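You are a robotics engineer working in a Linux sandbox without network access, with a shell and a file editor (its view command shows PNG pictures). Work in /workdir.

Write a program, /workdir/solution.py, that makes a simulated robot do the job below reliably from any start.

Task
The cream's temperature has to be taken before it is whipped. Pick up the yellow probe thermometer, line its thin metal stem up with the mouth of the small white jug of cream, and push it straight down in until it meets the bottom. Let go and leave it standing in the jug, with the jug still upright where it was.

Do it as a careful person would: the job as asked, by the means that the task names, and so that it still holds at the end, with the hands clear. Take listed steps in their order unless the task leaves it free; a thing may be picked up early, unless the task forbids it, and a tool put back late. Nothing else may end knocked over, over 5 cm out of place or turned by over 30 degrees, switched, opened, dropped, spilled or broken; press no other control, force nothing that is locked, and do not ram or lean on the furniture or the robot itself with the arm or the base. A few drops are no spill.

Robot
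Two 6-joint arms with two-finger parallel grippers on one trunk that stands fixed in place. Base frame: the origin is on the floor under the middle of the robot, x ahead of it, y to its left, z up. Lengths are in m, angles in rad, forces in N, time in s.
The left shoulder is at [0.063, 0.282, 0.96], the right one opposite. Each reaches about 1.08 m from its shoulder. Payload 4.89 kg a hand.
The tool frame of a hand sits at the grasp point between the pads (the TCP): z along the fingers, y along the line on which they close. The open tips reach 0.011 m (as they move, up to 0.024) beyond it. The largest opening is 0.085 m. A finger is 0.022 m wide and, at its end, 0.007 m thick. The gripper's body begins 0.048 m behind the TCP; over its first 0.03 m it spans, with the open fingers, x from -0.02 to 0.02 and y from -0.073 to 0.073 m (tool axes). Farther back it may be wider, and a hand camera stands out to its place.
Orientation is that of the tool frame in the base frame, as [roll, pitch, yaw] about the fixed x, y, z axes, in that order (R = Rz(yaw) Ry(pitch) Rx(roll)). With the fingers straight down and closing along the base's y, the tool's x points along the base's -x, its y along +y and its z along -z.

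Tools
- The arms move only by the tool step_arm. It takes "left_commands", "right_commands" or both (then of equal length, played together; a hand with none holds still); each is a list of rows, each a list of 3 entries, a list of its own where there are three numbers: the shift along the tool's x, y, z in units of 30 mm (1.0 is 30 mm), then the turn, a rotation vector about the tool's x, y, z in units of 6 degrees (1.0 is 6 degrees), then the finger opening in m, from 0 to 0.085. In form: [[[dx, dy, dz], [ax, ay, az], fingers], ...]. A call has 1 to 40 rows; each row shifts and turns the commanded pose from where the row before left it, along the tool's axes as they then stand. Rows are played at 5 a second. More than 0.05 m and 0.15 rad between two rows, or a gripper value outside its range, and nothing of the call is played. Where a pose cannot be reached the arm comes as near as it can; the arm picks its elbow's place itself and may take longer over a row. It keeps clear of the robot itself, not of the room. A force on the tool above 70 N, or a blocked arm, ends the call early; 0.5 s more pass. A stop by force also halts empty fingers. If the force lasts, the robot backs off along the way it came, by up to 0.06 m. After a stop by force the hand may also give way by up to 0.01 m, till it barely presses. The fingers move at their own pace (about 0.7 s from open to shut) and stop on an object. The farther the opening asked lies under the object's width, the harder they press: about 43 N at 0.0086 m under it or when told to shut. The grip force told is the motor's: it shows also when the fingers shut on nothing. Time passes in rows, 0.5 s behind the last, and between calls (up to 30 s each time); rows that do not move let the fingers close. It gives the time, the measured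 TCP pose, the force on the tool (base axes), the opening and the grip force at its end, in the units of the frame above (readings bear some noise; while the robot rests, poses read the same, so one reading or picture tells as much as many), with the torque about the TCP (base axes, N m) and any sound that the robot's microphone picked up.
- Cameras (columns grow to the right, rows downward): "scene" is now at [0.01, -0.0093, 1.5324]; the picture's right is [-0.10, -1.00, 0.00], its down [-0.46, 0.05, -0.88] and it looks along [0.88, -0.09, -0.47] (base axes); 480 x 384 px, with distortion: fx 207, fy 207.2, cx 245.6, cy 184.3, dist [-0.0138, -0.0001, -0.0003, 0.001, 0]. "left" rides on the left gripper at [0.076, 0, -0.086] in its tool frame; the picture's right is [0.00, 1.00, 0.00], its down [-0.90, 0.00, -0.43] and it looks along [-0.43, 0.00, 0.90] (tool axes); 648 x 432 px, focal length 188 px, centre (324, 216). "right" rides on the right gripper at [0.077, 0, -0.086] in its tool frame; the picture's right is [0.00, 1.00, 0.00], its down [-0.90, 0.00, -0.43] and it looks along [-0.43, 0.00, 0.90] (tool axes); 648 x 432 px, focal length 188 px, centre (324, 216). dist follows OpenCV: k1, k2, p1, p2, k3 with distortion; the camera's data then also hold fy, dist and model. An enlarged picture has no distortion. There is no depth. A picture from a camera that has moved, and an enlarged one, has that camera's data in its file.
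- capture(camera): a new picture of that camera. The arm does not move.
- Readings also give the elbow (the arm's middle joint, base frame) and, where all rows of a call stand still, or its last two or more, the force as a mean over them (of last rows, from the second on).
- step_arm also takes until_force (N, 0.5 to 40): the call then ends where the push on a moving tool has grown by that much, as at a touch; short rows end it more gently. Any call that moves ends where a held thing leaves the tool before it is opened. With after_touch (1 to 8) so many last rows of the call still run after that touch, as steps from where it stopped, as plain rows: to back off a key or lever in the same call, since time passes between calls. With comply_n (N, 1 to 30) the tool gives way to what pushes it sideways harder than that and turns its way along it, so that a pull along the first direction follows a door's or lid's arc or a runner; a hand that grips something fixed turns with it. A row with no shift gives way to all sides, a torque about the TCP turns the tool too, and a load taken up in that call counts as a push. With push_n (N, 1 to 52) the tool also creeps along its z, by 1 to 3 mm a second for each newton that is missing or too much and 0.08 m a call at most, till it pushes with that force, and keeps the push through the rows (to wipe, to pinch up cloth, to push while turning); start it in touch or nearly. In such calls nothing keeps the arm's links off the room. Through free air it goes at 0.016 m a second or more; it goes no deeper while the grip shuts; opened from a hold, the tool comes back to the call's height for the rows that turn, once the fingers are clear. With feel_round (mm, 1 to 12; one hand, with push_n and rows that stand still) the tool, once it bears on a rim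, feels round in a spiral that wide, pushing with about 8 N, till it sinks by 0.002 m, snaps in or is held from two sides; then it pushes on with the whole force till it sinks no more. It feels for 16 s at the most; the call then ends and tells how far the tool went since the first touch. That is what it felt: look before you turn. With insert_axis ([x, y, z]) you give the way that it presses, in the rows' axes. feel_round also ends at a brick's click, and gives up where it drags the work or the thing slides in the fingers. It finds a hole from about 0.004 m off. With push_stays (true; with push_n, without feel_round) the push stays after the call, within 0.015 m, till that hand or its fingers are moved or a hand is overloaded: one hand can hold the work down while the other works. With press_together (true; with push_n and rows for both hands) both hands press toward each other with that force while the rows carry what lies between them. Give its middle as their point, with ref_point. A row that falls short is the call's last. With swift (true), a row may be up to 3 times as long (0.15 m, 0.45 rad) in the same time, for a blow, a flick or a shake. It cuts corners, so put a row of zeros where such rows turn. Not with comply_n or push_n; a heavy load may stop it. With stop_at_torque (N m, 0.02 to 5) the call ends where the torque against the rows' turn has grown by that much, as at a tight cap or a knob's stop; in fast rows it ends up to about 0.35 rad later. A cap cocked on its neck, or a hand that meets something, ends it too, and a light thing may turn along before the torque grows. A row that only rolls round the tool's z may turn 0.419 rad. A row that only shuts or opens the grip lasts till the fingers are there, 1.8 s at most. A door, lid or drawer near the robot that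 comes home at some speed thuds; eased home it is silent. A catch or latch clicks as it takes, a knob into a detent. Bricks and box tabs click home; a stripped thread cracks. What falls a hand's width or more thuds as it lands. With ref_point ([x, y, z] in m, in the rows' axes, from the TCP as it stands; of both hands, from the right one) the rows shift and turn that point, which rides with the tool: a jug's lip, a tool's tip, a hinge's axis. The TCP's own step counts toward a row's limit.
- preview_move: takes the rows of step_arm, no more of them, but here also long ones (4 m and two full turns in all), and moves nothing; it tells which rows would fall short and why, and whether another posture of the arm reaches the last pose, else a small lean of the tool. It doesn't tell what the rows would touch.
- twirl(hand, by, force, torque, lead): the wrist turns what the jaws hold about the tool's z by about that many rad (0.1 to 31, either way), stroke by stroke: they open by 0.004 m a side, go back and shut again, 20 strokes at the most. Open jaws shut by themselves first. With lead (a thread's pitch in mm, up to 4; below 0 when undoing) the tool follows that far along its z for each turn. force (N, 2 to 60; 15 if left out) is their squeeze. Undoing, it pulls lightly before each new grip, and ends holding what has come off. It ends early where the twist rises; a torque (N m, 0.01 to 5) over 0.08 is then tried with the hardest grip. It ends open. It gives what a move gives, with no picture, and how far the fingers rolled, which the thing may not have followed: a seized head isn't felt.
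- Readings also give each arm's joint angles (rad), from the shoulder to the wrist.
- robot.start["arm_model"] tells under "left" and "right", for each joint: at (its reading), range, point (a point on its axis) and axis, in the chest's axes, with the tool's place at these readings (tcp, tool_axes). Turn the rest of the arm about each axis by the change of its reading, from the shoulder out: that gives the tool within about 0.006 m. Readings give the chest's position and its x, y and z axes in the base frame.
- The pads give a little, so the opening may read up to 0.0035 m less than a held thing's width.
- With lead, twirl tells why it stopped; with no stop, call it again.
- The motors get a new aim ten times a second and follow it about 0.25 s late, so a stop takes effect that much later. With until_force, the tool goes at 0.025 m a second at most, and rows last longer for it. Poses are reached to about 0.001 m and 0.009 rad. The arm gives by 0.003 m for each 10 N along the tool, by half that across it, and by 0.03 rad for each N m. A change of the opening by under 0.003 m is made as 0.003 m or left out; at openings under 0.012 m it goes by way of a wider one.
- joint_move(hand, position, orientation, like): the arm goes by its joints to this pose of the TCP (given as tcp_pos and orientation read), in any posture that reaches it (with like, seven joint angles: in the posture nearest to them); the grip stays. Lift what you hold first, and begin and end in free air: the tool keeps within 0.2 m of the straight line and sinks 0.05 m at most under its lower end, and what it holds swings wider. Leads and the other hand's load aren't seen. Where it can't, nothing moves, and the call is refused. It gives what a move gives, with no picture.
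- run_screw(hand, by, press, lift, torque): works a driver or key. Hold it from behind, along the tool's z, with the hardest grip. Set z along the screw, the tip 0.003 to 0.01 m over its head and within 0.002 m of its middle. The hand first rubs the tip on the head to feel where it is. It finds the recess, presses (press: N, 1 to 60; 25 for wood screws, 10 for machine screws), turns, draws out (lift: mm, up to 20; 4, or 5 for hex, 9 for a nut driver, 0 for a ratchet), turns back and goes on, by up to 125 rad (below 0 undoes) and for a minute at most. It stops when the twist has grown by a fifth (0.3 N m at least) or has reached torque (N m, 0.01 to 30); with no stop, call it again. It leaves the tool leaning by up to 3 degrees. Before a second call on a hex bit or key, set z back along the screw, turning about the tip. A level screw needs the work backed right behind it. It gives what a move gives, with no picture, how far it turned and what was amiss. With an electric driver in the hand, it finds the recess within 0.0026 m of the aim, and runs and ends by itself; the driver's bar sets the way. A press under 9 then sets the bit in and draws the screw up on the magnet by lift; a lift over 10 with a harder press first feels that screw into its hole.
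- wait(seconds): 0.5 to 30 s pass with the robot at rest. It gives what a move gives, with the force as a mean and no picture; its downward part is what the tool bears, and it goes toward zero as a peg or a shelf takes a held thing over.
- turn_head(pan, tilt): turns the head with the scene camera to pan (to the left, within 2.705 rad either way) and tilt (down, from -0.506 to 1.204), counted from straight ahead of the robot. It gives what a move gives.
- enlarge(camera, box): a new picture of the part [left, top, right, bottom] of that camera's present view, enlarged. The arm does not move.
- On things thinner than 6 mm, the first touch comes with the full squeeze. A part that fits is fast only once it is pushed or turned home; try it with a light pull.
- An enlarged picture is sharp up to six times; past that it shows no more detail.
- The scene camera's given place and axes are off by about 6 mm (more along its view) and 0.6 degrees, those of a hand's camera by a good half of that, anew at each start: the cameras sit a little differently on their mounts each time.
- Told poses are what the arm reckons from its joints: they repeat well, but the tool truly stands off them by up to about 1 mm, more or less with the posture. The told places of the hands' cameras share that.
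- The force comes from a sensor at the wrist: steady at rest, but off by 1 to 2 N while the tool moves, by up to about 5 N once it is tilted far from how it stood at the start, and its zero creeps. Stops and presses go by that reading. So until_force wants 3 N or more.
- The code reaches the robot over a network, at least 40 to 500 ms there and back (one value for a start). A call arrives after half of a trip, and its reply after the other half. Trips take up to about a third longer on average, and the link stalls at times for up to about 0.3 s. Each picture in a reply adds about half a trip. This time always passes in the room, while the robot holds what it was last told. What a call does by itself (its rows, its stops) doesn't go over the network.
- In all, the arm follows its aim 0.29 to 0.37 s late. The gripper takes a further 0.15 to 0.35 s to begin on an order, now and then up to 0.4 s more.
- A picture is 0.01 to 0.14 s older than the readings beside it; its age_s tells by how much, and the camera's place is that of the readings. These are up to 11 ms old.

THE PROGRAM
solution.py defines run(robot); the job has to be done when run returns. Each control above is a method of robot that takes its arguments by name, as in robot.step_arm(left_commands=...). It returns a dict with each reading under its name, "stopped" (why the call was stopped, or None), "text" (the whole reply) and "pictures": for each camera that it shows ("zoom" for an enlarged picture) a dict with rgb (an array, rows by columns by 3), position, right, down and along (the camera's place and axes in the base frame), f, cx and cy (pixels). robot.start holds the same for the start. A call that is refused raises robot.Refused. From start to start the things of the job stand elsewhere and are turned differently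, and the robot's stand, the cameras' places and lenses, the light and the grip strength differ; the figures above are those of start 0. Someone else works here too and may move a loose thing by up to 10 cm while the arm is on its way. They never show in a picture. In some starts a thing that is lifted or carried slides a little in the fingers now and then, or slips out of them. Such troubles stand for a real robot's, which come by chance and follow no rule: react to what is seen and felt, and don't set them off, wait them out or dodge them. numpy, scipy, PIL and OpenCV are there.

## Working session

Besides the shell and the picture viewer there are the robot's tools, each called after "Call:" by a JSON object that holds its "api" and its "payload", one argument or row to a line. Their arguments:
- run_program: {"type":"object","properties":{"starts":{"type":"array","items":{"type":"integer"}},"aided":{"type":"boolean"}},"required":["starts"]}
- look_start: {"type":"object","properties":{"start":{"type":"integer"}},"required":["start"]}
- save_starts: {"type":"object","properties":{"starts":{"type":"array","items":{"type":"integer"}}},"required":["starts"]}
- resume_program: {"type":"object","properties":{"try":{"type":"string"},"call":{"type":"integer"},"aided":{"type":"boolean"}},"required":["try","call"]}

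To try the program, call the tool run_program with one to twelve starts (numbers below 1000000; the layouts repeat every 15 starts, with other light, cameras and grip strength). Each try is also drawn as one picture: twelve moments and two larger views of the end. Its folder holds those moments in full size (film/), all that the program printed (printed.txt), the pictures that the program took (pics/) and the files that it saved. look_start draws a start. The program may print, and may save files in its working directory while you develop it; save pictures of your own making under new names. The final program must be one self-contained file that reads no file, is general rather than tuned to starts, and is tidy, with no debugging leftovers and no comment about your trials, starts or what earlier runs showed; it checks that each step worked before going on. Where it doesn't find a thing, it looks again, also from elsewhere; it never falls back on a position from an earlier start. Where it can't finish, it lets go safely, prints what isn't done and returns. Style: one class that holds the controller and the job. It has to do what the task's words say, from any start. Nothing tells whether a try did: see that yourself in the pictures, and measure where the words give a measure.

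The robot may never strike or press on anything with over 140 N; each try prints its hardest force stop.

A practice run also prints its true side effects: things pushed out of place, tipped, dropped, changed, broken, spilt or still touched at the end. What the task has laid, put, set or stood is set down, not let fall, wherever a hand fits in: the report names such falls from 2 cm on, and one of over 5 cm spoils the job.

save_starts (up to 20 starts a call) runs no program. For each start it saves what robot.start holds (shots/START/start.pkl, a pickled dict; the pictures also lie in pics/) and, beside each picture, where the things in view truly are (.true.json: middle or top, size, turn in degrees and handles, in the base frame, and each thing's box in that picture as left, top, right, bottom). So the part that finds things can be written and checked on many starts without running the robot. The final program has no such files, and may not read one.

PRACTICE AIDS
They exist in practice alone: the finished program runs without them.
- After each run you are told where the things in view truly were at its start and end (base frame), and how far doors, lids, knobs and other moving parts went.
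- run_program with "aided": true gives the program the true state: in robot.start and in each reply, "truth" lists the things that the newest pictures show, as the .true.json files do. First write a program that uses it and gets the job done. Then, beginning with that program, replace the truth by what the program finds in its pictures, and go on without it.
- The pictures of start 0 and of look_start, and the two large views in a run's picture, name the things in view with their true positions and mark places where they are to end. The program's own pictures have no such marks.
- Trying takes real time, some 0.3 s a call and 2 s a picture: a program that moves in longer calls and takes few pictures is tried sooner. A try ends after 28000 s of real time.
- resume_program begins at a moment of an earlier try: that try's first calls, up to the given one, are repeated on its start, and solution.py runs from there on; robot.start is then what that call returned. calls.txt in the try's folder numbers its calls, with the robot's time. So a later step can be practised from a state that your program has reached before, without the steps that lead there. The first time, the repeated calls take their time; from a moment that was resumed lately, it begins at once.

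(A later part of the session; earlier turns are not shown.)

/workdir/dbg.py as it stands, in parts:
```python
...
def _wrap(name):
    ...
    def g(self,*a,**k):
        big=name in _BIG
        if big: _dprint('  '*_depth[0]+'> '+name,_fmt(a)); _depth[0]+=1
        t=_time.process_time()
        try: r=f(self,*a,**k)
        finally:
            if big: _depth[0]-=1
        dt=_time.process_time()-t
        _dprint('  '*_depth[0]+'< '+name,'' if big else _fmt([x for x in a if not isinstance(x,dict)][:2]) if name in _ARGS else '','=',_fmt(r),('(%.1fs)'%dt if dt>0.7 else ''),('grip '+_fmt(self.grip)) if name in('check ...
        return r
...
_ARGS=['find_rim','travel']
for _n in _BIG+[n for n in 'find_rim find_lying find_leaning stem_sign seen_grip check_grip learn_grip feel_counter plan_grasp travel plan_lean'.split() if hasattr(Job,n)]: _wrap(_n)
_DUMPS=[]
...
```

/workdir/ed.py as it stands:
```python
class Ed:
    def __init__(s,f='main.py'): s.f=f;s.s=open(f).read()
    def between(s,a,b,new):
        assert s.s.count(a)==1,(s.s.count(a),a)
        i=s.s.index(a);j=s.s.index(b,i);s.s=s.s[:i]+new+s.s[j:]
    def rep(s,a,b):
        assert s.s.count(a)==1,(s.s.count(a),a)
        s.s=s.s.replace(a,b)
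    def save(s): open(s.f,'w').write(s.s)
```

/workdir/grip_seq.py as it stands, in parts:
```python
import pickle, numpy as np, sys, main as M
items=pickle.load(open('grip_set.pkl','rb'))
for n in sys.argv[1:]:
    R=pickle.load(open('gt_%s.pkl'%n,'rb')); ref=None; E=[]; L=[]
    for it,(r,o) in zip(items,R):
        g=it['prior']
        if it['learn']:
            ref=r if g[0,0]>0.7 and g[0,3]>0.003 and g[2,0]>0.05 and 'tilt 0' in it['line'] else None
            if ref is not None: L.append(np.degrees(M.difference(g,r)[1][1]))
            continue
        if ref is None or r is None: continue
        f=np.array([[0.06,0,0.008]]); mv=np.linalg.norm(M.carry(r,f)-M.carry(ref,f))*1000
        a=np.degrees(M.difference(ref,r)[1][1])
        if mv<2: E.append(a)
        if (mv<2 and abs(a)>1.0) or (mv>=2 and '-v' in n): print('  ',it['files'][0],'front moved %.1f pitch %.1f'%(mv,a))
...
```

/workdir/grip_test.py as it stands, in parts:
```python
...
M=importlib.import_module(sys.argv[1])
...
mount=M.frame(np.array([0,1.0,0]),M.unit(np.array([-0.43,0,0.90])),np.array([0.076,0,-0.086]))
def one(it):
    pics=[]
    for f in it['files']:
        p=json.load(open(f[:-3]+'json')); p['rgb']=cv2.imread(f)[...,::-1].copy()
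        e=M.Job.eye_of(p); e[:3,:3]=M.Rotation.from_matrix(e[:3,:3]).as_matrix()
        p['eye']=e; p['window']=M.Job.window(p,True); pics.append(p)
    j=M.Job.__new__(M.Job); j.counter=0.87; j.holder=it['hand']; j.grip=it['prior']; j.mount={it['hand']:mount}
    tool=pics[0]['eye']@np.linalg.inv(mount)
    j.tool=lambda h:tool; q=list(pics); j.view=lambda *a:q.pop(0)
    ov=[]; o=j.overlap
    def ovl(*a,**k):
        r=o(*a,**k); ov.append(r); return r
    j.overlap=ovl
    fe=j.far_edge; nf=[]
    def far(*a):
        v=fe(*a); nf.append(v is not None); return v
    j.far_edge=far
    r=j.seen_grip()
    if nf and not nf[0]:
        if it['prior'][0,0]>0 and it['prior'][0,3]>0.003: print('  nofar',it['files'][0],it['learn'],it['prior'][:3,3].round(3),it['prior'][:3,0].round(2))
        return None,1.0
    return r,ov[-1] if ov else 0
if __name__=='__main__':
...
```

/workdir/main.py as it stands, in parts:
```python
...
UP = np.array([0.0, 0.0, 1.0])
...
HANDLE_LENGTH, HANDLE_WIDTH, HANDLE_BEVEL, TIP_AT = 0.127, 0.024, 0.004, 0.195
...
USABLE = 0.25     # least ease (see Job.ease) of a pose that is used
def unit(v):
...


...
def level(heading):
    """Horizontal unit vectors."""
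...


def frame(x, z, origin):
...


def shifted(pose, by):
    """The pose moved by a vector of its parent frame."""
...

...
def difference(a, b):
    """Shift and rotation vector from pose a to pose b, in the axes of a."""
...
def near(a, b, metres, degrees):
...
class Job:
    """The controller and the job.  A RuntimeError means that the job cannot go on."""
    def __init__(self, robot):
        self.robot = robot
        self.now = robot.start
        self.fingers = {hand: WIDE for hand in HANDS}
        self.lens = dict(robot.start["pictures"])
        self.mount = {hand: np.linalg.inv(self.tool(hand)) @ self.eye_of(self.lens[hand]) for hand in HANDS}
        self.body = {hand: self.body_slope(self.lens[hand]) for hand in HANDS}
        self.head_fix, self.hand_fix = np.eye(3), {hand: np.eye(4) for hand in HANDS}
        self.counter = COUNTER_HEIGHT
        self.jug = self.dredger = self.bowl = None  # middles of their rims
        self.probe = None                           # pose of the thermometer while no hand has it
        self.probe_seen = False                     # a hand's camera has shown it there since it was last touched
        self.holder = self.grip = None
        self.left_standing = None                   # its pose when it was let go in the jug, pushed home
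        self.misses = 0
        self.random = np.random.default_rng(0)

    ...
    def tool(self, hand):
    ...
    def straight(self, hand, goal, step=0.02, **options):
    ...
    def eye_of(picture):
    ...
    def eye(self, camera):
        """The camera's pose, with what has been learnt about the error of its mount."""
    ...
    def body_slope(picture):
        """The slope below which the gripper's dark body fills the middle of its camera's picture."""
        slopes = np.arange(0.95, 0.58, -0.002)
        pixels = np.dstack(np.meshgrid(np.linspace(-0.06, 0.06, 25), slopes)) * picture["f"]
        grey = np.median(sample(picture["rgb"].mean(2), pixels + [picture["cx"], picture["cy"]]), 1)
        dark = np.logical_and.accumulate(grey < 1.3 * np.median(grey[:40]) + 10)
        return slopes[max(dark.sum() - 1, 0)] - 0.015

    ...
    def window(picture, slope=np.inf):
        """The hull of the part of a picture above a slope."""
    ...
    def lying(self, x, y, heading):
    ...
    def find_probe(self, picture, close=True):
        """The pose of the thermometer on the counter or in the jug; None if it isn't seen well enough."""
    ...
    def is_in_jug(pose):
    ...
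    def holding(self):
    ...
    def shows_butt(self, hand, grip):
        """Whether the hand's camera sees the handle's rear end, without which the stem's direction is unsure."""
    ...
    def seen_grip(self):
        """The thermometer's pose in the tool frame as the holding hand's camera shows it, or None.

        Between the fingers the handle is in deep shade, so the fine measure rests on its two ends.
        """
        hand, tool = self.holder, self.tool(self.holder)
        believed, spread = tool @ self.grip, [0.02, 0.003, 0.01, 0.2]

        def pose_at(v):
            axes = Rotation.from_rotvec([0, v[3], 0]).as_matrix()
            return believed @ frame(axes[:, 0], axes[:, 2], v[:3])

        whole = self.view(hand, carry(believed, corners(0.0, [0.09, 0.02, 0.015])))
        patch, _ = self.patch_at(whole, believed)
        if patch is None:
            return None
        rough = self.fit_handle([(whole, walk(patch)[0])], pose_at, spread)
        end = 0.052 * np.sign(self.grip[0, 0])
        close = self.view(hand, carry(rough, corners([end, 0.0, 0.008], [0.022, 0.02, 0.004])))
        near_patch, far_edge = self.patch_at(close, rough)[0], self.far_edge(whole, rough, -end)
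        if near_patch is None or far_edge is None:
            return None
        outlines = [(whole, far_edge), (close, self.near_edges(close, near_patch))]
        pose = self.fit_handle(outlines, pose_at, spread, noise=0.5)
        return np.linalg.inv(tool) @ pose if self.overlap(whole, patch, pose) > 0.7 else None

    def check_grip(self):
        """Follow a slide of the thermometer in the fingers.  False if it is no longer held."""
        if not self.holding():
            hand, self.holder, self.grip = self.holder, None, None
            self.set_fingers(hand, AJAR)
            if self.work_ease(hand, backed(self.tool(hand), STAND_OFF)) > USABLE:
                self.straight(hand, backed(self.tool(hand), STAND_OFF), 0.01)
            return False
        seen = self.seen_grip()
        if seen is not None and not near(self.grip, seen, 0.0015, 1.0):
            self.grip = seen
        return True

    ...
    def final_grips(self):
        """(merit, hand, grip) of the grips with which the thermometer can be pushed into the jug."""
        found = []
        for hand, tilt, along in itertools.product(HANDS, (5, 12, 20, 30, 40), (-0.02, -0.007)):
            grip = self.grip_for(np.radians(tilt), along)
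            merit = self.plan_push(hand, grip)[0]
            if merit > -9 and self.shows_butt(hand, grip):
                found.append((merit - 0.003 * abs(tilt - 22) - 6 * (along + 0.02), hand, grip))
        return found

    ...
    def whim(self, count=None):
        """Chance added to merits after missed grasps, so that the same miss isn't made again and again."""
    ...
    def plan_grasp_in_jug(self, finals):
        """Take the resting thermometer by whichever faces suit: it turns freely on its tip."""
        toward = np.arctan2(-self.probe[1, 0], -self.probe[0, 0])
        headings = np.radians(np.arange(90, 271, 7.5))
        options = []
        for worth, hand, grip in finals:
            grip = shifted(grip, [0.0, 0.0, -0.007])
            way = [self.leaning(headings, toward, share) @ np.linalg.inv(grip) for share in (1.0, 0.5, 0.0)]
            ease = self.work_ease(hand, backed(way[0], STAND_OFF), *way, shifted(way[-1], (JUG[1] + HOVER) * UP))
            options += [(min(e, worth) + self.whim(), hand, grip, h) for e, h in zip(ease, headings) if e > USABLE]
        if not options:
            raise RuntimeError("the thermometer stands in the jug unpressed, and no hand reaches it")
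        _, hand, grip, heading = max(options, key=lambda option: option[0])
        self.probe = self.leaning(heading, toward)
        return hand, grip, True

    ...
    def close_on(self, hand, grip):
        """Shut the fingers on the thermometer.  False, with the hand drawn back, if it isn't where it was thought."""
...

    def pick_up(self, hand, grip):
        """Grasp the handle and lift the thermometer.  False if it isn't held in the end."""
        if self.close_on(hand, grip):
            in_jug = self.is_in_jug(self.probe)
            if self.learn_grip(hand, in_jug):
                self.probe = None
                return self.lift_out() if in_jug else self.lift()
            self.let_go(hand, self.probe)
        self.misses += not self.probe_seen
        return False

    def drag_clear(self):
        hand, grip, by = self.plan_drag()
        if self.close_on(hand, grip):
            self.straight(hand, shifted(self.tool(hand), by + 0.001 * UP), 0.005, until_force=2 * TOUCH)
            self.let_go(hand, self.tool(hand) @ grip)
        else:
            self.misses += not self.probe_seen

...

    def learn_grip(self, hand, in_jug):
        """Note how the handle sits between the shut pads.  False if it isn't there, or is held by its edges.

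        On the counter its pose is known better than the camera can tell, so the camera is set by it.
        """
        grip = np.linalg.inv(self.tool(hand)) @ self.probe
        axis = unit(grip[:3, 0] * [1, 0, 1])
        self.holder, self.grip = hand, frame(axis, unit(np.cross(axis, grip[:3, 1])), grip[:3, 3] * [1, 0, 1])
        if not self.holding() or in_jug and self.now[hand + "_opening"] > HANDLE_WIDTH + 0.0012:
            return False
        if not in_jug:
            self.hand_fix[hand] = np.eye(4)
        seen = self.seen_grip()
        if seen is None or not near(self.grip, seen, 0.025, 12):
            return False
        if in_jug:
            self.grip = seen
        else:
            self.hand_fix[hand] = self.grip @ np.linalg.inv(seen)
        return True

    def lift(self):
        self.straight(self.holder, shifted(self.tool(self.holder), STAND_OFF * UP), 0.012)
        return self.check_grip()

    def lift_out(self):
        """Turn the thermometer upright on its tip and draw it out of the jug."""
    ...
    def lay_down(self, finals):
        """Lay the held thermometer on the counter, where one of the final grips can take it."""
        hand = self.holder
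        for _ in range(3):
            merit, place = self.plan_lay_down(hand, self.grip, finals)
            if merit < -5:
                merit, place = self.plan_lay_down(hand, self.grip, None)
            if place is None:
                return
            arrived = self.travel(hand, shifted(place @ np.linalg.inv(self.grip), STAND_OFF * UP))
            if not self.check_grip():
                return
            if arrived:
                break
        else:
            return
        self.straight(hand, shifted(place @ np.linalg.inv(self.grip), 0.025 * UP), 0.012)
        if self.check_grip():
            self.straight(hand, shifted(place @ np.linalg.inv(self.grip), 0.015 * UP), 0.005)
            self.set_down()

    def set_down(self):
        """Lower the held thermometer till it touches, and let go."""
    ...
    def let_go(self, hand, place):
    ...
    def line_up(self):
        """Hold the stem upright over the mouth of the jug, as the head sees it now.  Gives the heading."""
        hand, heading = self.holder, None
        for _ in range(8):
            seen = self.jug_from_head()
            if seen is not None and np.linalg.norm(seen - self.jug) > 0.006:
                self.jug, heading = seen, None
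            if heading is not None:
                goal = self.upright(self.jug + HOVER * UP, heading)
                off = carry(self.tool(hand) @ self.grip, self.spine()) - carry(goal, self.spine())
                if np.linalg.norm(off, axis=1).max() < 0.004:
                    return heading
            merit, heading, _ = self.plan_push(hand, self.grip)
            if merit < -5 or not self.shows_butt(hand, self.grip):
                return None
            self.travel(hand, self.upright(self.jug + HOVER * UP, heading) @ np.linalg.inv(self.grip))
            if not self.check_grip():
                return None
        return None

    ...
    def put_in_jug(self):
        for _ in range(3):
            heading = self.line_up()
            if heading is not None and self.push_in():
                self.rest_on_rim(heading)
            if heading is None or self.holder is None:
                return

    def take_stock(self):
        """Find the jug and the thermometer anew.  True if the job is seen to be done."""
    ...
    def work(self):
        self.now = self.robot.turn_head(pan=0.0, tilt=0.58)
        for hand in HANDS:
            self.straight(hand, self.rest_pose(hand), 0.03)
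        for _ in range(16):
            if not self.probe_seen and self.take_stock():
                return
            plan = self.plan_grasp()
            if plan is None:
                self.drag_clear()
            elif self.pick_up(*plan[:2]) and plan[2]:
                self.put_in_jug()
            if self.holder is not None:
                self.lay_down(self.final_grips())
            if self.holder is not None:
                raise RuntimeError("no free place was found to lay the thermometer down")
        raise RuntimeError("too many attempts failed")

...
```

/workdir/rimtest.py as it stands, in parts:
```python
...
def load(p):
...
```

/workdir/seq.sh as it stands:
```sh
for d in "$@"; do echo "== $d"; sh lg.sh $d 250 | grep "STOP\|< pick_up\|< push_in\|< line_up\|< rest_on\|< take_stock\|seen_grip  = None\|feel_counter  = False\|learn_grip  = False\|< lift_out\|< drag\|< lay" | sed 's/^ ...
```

View /workdir/m.png

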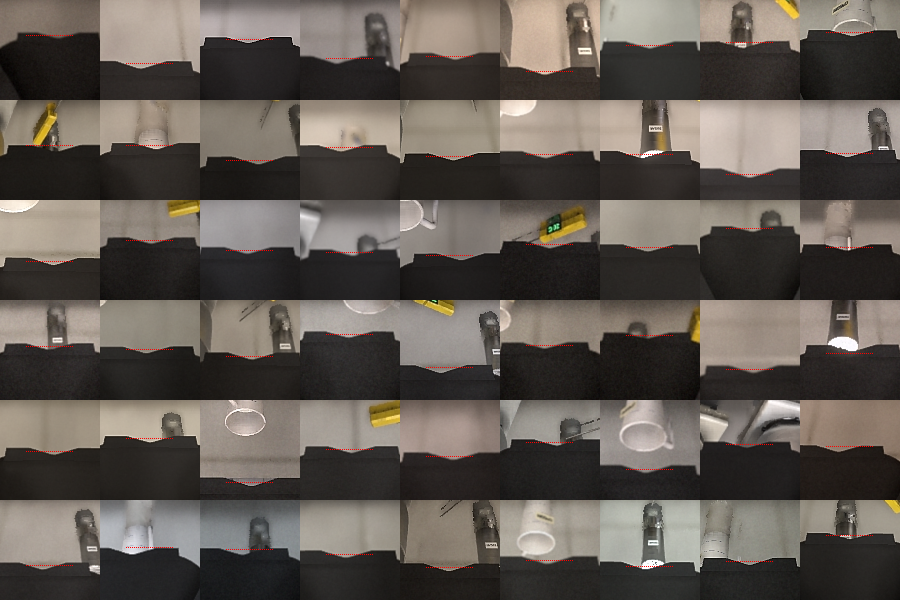

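```bash
cd /workdir && python3 - <<'E'
from ed import Ed
e=Ed()
e.rep("grey < 1.3 * np.median(grey[:40]) + 10","grey < 1.4 * np.median(grey[:40]) + 14")
e.rep('''        self.holder = self.grip = None
''','''        self.holder = self.grip = None
        self.grip_seen = False                      # the last look at the held thermometer showed its pose
''')
e.rep('''        seen = self.seen_grip()
        if seen is not None and not near(self.grip, seen, 0.0015, 1.0):
''','''        seen = self.seen_grip()
        self.grip_seen = seen is not None
        if self.grip_seen and not near(self.grip, seen, 0.0015, 1.0):
''')
e.rep("(5, 12, 20, 30, 40), (-0.02, -0.007)):","(5, 12, 20, 30, 40), (-0.03, -0.02, -0.007)):")
e.rep("- 6 * (along + 0.02), hand, grip))","- 6 * abs(along + 0.022), hand, grip))")
e.rep('''            options += [(min(e, worth) + self.whim(), hand, grip, h) for e, h in zip(ease, headings) if e > USABLE]
''','''            if self.shows_butt(hand, grip):
                options += [(min(e, worth) + self.whim(), hand, grip, h) for e, h in zip(ease, headings) if e > USABLE]
''')
e.between("    def pick_up(self, hand, grip):","    def drag_clear(self):",'''    def pick_up(self, hand, grip, to_jug):
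        """Grasp the handle and lift the thermometer.  False if it isn't held in the end."""
        if self.close_on(hand, grip):
            in_jug = self.is_in_jug(self.probe)
            self.note_grip(hand)
            if self.holding() and (not to_jug or self.measure_grip(in_jug)):
                self.probe = None
                return self.lift_out() if in_jug else self.lift()
            self.let_go(hand, self.probe)
        self.misses += not self.probe_seen
        return False

''')
e.between("    def learn_grip(self, hand, in_jug):","    def lift(self):",'''    def note_grip(self, hand):
        """The pads have shut on the thermometer, and have drawn it into their middle plane."""
        grip = np.linalg.inv(self.tool(hand)) @ self.probe
        axis = unit(grip[:3, 0] * [1, 0, 1])
        self.holder, self.grip = hand, frame(axis, unit(np.cross(axis, grip[:3, 1])), grip[:3, 3] * [1, 0, 1])

    def measure_grip(self, in_jug):
        """False unless the handle is held by two faces and the camera shows it where it should be.

        On the counter its place is known better than the camera's, so the camera is set by it.
        """
        hand = self.holder
        if in_jug and self.now[hand + "_opening"] > HANDLE_WIDTH + 0.0012:
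            return False
        if not in_jug:
            self.hand_fix[hand] = np.eye(4)
        seen = self.seen_grip()
        if seen is None or not near(self.grip, seen, 0.025, 15 if in_jug else 4):
            return False
        if in_jug:
            self.grip = seen
        else:
            self.hand_fix[hand] = self.grip @ np.linalg.inv(seen)
        return True

''')
e.rep('''        self.straight(hand, shifted(place @ np.linalg.inv(self.grip), 0.025 * UP), 0.012)
        if self.check_grip():
            self.straight(hand, shifted(place @ np.linalg.inv(self.grip), 0.015 * UP), 0.005)
            self.set_down()
''','''        self.straight(hand, shifted(place @ np.linalg.inv(self.grip), 0.035 * UP), 0.012)
        self.set_down()
''')
e.rep('''                if np.linalg.norm(off, axis=1).max() < 0.004:
                    return heading
''','''                if np.linalg.norm(off, axis=1).max() < 0.004:
                    return heading if self.grip_seen else None
''')
e.rep("            if merit < -5 or not self.shows_butt(hand, self.grip):\n","            if merit < -5:\n")
e.rep('''            if heading is None or self.holder is None:
                return
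''','''            if heading is None or self.holder is None:
                break
        self.misses += self.holder is not None
''')
e.rep("elif self.pick_up(*plan[:2]) and plan[2]:","elif self.pick_up(*plan) and plan[2]:")
e.save()
E
sed -i "s/check_grip learn_grip feel/check_grip measure_grip feel/; s/name in('check_grip','learn_grip')/name in('check_grip','measure_grip')/" dbg.py; sed -i 's/learn_grip  = False/measure_grip  = False/' seq.sh; cat mk.sh; cat exp_paths.py; grep -n "def lay_down" -A24 main.py
```

```text
cat main.py dbg.py > solution.py

# ---- experiment: force rarely used paths
class Exp(Job):
    dragged=False; redo=2; faked=False
    def plan_grasp(self):
        if not self.dragged:
            self.dragged=True
            return None
        return super().plan_grasp()
    def put_in_jug(self):
        if not self.faked:
            self.faked=True
            self.jug=self.jug+np.array([0.04,-0.06,0])
        return super().put_in_jug()
    def rest_on_rim(self,heading):
        ok=super().rest_on_rim(heading)
        if self.redo:
            self.redo-=1; self.left_standing=None
        return ok
def run(robot):
    r=_Robot(robot)
    try:
        Exp(r).run()
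    finally:
        open('log.txt','w').write('\n'.join(_LOG)+'\n')
        print('calls',r.n,'picks',sum('> pick_up' in l for l in _LOG),'drags',sum('> drag_clear' in l for l in _LOG),'lays',sum('> lay_down' in l for l in _LOG),'pushes',sum('> push_in' in l for l in _LOG),'lifts',sum('> lift_out' in l for l in _LOG))
999:    def lay_down(self, finals):
1000-        """Lay the held thermometer on the counter, where one of the final grips can take it."""
1001-        hand = self.holder
1002-        for _ in range(3):
1003-            merit, place = self.plan_lay_down(hand, self.grip, finals)
1004-            if merit < -5:
1005-                merit, place = self.plan_lay_down(hand, self.grip, None)
1006-            if place is None:
1007-                return
1008-            arrived = self.travel(hand, shifted(place @ np.linalg.inv(self.grip), STAND_OFF * UP))
1009-            if not self.check_grip():
1010-                return
1011-            if arrived:
1012-                break
1013-        else:
1014-            return
1015-        self.straight(hand, shifted(place @ np.linalg.inv(self.grip), 0.035 * UP), 0.012)
1016-        self.set_down()
1017-
1018-    def set_down(self):
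1019-        """Lower the held thermometer till it touches, and let go."""
1020-        hand, tool = self.holder, self.tool(self.holder)
1021-        self.straight(hand, shifted(tool, (self.counter - tool[2, 3]) * UP), 0.002, until_force=TOUCH)
1022-        self.let_go(hand, self.tool(hand) @ self.grip)
1023-
```

```bash
cd /workdir && python3 - <<'E'
from ed import Ed
e=Ed()
e.rep('''        Between the fingers the handle is in deep shade, so the fine measure rests on its two ends.
        """
        hand, tool = self.holder, self.tool(self.holder)
''','''        Between the fingers the handle is in deep shade, so the fine measure rests on its two ends.
        It takes a view from the side: none with an end hidden, and none from beyond an end.
        """
        hand, tool = self.holder, self.tool(self.holder)
        if abs((np.linalg.inv(self.grip) @ self.mount[hand])[0, 3]) > 0.072:
            return None
''')
e.save()
s=open('grip_test.py').read()
s=s.replace("p['window']=M.Job.window(p,True)","p['window']=M.Job.window(p,body)")
s=s.replace("    pics=[]\n","    pics=[]\n    f=it['files'][0].rsplit('/',1)[0]+'/000_%s.'%it['hand']; p=json.load(open(f+'json')); p['rgb']=cv2.imread(f+'png'); body=M.Job.body_slope(p)\n")
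s=s.replace("round(2))\n        return None","round(2),flush=True)\n        return None").replace("return r,ov[-1] if ov else 0","return r,ov[-1] if ov else 1")
open('grip_test.py','w').write(s)
E
cat > grip_big.py <<'E'
import pickle, numpy as np, sys, main as M
items=pickle.load(open('/workdir/grip_set.pkl','rb')); R=pickle.load(open('/workdir/gt_main.pkl','rb'))
for it,(r,o) in zip(items,R):
    if r is None: continue
    d=M.difference(it['prior'],r); a=np.degrees(d[1][1])
    if abs(a)>2.5 and '025_start8' not in it['files'][0]: print(it['files'][0][5:],it['learn'],it['prior'][:3,3].round(3),it['prior'][:3,0].round(2),round(o,2),np.round(d[0]*1000,1),round(a,1), it['line'].split('yaw')[-1][:35])
E
OMP_NUM_THREADS=1 python3 grip_test.py main | sort; python3 grip_seq.py main; python3 grip_big.py
```

```text
  nofar runs/025_start0/pics/097_zoom.png True [ 0.011 -0.     0.024] [ 0.86 -0.    0.51]
  nofar runs/025_start0/pics/100_zoom.png False [ 0.011 -0.     0.024] [ 0.86 -0.    0.51]
  nofar runs/025_start0/pics/105_zoom.png False [ 0.011 -0.     0.024] [ 0.86 -0.    0.51]
  nofar runs/025_start0/pics/109_zoom.png False [0.011 0.    0.025] [ 0.85 -0.    0.53]
  nofar runs/025_start0/pics/115_zoom.png False [0.011 0.    0.025] [ 0.85 -0.    0.53]
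  nofar runs/025_start13/pics/128_zoom.png True [0.008 0.002 0.019] [0.89 0.   0.45]
  nofar runs/025_start13/pics/132_zoom.png False [0.008 0.002 0.019] [0.89 0.   0.45]
  nofar runs/025_start13/pics/135_zoom.png False [0.008 0.002 0.019] [0.89 0.   0.45]
  nofar runs/025_start13/pics/139_zoom.png False [0.008 0.002 0.019] [0.89 0.   0.45]
  nofar runs/025_start13/pics/143_zoom.png False [0.011 0.002 0.019] [0.88 0.   0.48]
  nofar runs/025_start13/pics/148_zoom.png False [0.012 0.002 0.02 ] [0.87 0.   0.49]
  nofar runs/025_start13/pics/182_zoom.png True [0.008 0.002 0.019] [0.89 0.   0.45]
  nofar runs/025_start13/pics/185_zoom.png False [0.008 0.002 0.019] [0.89 0.   0.45]
  nofar runs/025_start13/pics/189_zoom.png False [0.008 0.002 0.019] [0.89 0.   0.45]
  nofar runs/025_start13/pics/193_zoom.png False [0.009 0.002 0.017] [0.87 0.   0.48]
  nofar runs/025_start13/pics/197_zoom.png False [0.009 0.002 0.019] [0.89 0.   0.46]
  nofar runs/025_start13/pics/203_zoom.png False [0.009 0.002 0.019] [0.89 0.   0.46]
  nofar runs/025_start8/pics/191_zoom.png True [0.008 0.    0.026] [0.79 0.   0.61]
  nofar runs/025_start8/pics/194_zoom.png False [0.008 0.    0.026] [0.79 0.   0.61]
  nofar runs/025_start8/pics/198_zoom.png False [0.008 0.    0.026] [0.79 0.   0.61]
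  nofar runs/025_start8/pics/202_zoom.png False [0.008 0.    0.026] [0.79 0.   0.61]
  nofar runs/025_start8/pics/207_zoom.png False [0.008 0.    0.026] [0.79 0.   0.61]
  nofar runs/026_start16/pics/112_zoom.png True [0.007 0.    0.019] [0.94 0.   0.34]
  nofar runs/026_start16/pics/115_zoom.png False [0.007 0.    0.019] [0.94 0.   0.34]
318 none 93 [0.766 0.895 0.913 0.938 0.959]
runs/025_start3/pics/084_zoom.png False [-0.013  0.     0.019] [0.97 0.   0.26] 0.81 (array([-4.1,  2.2,  0.8]), np.float64(8.7))
runs/025_start3/pics/136_zoom.png False [ 0.009 -0.001  0.038] [0.96 0.   0.28] 0.76 (array([-3. , -0.8, 14.2]), np.float64(1.9))
runs/025_start3/pics/145_zoom.png False [ 0.009 -0.001  0.037] [0.96 0.   0.28] 0.76 (array([-3. , -0.8, 14.1]), np.float64(1.7))
runs/025_start3/pics/153_zoom.png False [ 0.009 -0.001  0.037] [0.96 0.   0.29] 0.76 (array([-0.1, -0.6, 13.9]), np.float64(1.3))
runs/025_start7/pics/194_zoom.png False [ 0.011 -0.001  0.03 ] [0.94 0.   0.34] 0.83 (array([-3.9, -2.7,  6.5]), np.float64(-8.2))
runs/026_start16/pics/058_zoom.png False [ 0.016 -0.002  0.07 ] [-0.78 -0.   -0.62] 0.66 None
   runs/025_start8/pics/106_zoom.png front moved 1.4 pitch 1.3
   runs/026_start19/pics/086_zoom.png front moved 0.7 pitch 1.2
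main 73 sd 0.37 max 1.3 learn -0.18 sd 0.35
021_start1/pics/035_zoom.png False [0.013 0.    0.02 ] [-0.81 -0.   -0.58] 0.91 [ 1.2 -3.6 -3.2] 4.9  90.0 tilt 6 ft [0.916, 0.966] ; JU
022_start11/pics/093_zoom.png False [ 0.011 -0.     0.02 ] [ 0.94 -0.    0.34] 0.95 [ 4.9  0.3 -3.5] 3.0  -48.0 tilt 88 ft [1.007, 1.268] ; 
022_start14/pics/086_zoom.png False [ 0.009 -0.     0.018] [ 0.92 -0.    0.39] 0.91 [ 3.5  3.2 -3.8] -2.8  167.0 tilt 87 ft [1.004, 1.265] ; 
022_start14/pics/091_zoom.png False [ 0.008 -0.001  0.024] [ 0.93 -0.    0.38] 0.95 [-0.3  2.6 -0.5] -2.7  165.0 tilt 87 ft [1.005, 1.266] ; 
022_start14/pics/095_zoom.png False [ 0.009 -0.     0.02 ] [ 0.92 -0.    0.39] 0.92 [ 2.9  3.  -2.4] -2.7  175.0 tilt 87 ft [1.004, 1.265] ; 
022_start14/pics/101_zoom.png False [ 0.009 -0.     0.02 ] [ 0.92 -0.    0.39] 0.91 [ 3.   2.9 -2.3] -2.7  175.0 tilt 87 ft [0.874, 1.134] ; 
022_start4/pics/116_zoom.png False [0.018 0.    0.023] [0.93 0.   0.38] 0.89 [8.5 0.2 2.3] 21.1  165.0 tilt 90 ft [1.006, 1.267] ; 
022_start4/pics/122_zoom.png False [0.018 0.    0.024] [0.93 0.   0.36] 0.94 [-0.5 -0.9 -0.3] 3.3  164.0 tilt 90 ft [0.874, 1.134] ; 
025_start0/pics/146_zoom.png False [0.005 0.004 0.031] [0.96 0.   0.27] 0.92 [0.4 0.4 1.1] 3.2  -4.0 tilt 93 ft [0.874, 1.135] ; J
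025_start13/pics/087_zoom.png False [ 0.012 -0.     0.015] [ 1.   -0.    0.09] 0.9 [  5.   -1.7 -11. ] 10.2  -13.0 tilt 100 ft [1.001, 1.262] ;
025_start13/pics/153_zoom.png False [0.012 0.002 0.02 ] [0.87 0.   0.49] 0.98 [4.6 0.2 0.6] 3.8  -16.0 tilt 95 ft [0.873, 1.134] ; 
025_start3/pics/078_zoom.png False [-0.013  0.     0.019] [0.97 0.   0.26] 0.86 [-4.2  2.3  0.5] 9.1  -86.0 tilt 90 ft [1.012, 1.272] ; 
025_start3/pics/084_zoom.png False [-0.013  0.     0.019] [0.97 0.   0.26] 0.81 [-4.1  2.2  0.8] 8.7  -69.0 tilt 90 ft [0.874, 1.134] ; 
025_start3/pics/128_zoom.png False [0.008 0.001 0.021] [0.97 0.   0.22] 0.94 [ 3.2  1.3 -1.3] 5.8  -48.0 tilt 90 ft [1.007, 1.268]
025_start3/pics/132_zoom.png False [ 0.01  -0.     0.026] [0.95 0.   0.32] 0.91 [ 4.   1.8 -0.6] 11.1  132.0 tilt 90 ft [1.009, 1.27]
025_start3/pics/141_zoom.png False [ 0.01  -0.     0.026] [0.95 0.   0.32] 0.94 [ 4.1  1.6 -0.4] 11.1  139.0 tilt 91 ft [1.009, 1.27]
025_start3/pics/149_zoom.png False [ 0.01  -0.     0.025] [0.95 0.   0.31] 0.92 [ 4.9  1.7 -0.9] 12.6  123.0 tilt 90 ft [1.009, 1.27]
025_start3/pics/157_zoom.png False [ 0.013 -0.     0.024] [0.95 0.   0.31] 0.95 [ 4.6 -0.1  4.2] -3.8  -45.0 tilt 90 ft [0.931, 0.969] ; 
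025_start3/pics/205_zoom.png False [0.013 0.    0.024] [ 0.92 -0.    0.38] 0.87 [3.9 2.  7.4] 16.9  109.0 tilt 90 ft [0.874, 1.134] ; 
025_start7/pics/191_zoom.png True [ 0.011 -0.001  0.03 ] [0.94 0.   0.34] 0.95 [ 0.5 -0.5  1.4] 2.6  -133.0 tilt 58 ft [0.867, 1.098] ;
025_start7/pics/194_zoom.png False [ 0.011 -0.001  0.03 ] [0.94 0.   0.34] 0.83 [-3.9 -2.7  6.5] -8.2  164.0 tilt 87 ft [0.88, 1.141] ; J
025_start7/pics/198_zoom.png False [0.015 0.001 0.034] [0.84 0.   0.54] 0.92 [-10.4  -0.6   6.3] -20.2  164.0 tilt 87 ft [1.009, 1.271] ; 
026_start22/pics/108_zoom.png True [0.028 0.    0.039] [-0.82 -0.   -0.57] 0.95 [ 0.8 -2.4  1.4] -6.7  -113.0 tilt 0 ft [0.87, 0.894] ; J
026_start23/pics/038_zoom.png False [ 0.02  -0.     0.014] [ 0.99 -0.    0.12] 0.92 [ 0.2  5.8 -2.2] -2.5  -126.0 tilt 87 ft [1.008, 1.269] ;
026_start26/pics/082_zoom.png False [ 0.022 -0.     0.02 ] [ 0.75 -0.    0.66] 0.93 [ 5.7 -0.5 -3.9] 4.4  -106.0 tilt 10 ft [0.92, 0.99] ; J
026_start26/pics/124_zoom.png False [ 0.021 -0.     0.022] [0.79 0.   0.61] 0.91 [-0.1  0.1 -8.6] -7.9  163.0 tilt 83 ft [1.004, 1.265] ; 
```

```bash
cd /workdir && cat > probe_test.py <<'E'
import sys, glob, re, os, json, importlib, cv2, numpy as np
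from multiprocessing import Pool
items=[]
for d in sorted(glob.glob('runs/02[256]_start*')):
    L=open(d+'/log.txt').read().split('\n'); zs=sorted(glob.glob(d+'/pics/*_zoom.png')); n=-1
    for i,l in enumerate(L):
        if ' enlarge ' in l:
            n+=1
            m=re.search(r"TH \[([^\]]*)\] yaw (\S+) tilt (\S+)",l)
            if 'scene' not in l and '< find_lying' in L[i+1] and m and abs(float(m.group(1).split(',')[2])-0.882)<0.002:
                c=np.array(eval(m.group(1))); h=np.radians(float(m.group(2)))
                items.append((zs[n],c,h,re.search(r"'camera': '(\w+)'",l).group(1)))
def one(a):
    name,(f,c,h,hand)=a
    M=importlib.import_module(name)
    p=json.load(open(f[:-3]+'json')); p['rgb']=cv2.imread(f)[...,::-1].copy()
    e=M.Job.eye_of(p); p['eye']=e
    if name=='main':
        g=f.rsplit('/',1)[0]+'/000_%s.'%hand; q=json.load(open(g+'json')); q['rgb']=cv2.imread(g+'png'); p['window']=M.Job.window(p,M.Job.body_slope(q))
    else: p['window']=M.Job.window(p,True)
    j=M.Job.__new__(M.Job); j.counter=0.87; j.jug=None
    r=j.find_probe(p)
    if r is None: return [np.nan]*3
    t=j.lying(*(c-0.065*M.level(h))[:2],h); s,w=M.difference(t,r)
    return s[0]*1000,s[1]*1000,np.degrees(w[2])
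if __name__=='__main__':
    R={}
    with Pool(2) as p:
        for n in ('main_v4','main'):
            R[n]=np.array(p.map(one,[(n,it) for it in items])); r=R[n]
            print(n,len(r),'none',np.isnan(r[:,0]).sum(),'median',np.nanmedian(r,0).round(2),'p50/90/99',np.nanpercentile(abs(r),[50,90,99],axis=0).round(1).T.tolist())
    for it,a,b in zip(items,*R.values()):
        if np.isnan(a[0])!=np.isnan(b[0]) or np.abs(a-b).max()>3: print(it[0],a.round(1),b.round(1))
E
OMP_NUM_THREADS=1 python3 probe_test.py
```

```text
main_v4 128 none 0 median [-1.39  0.29  0.1 ] p50/90/99 [[2.1, 5.0, 13.4], [1.2, 3.5, 6.6], [0.3, 0.7, 0.9]]
main 128 none 0 median [-1.16  0.21  0.07] p50/90/99 [[2.2, 5.0, 12.2], [1.2, 3.6, 6.6], [0.3, 0.7, 1.0]]
```

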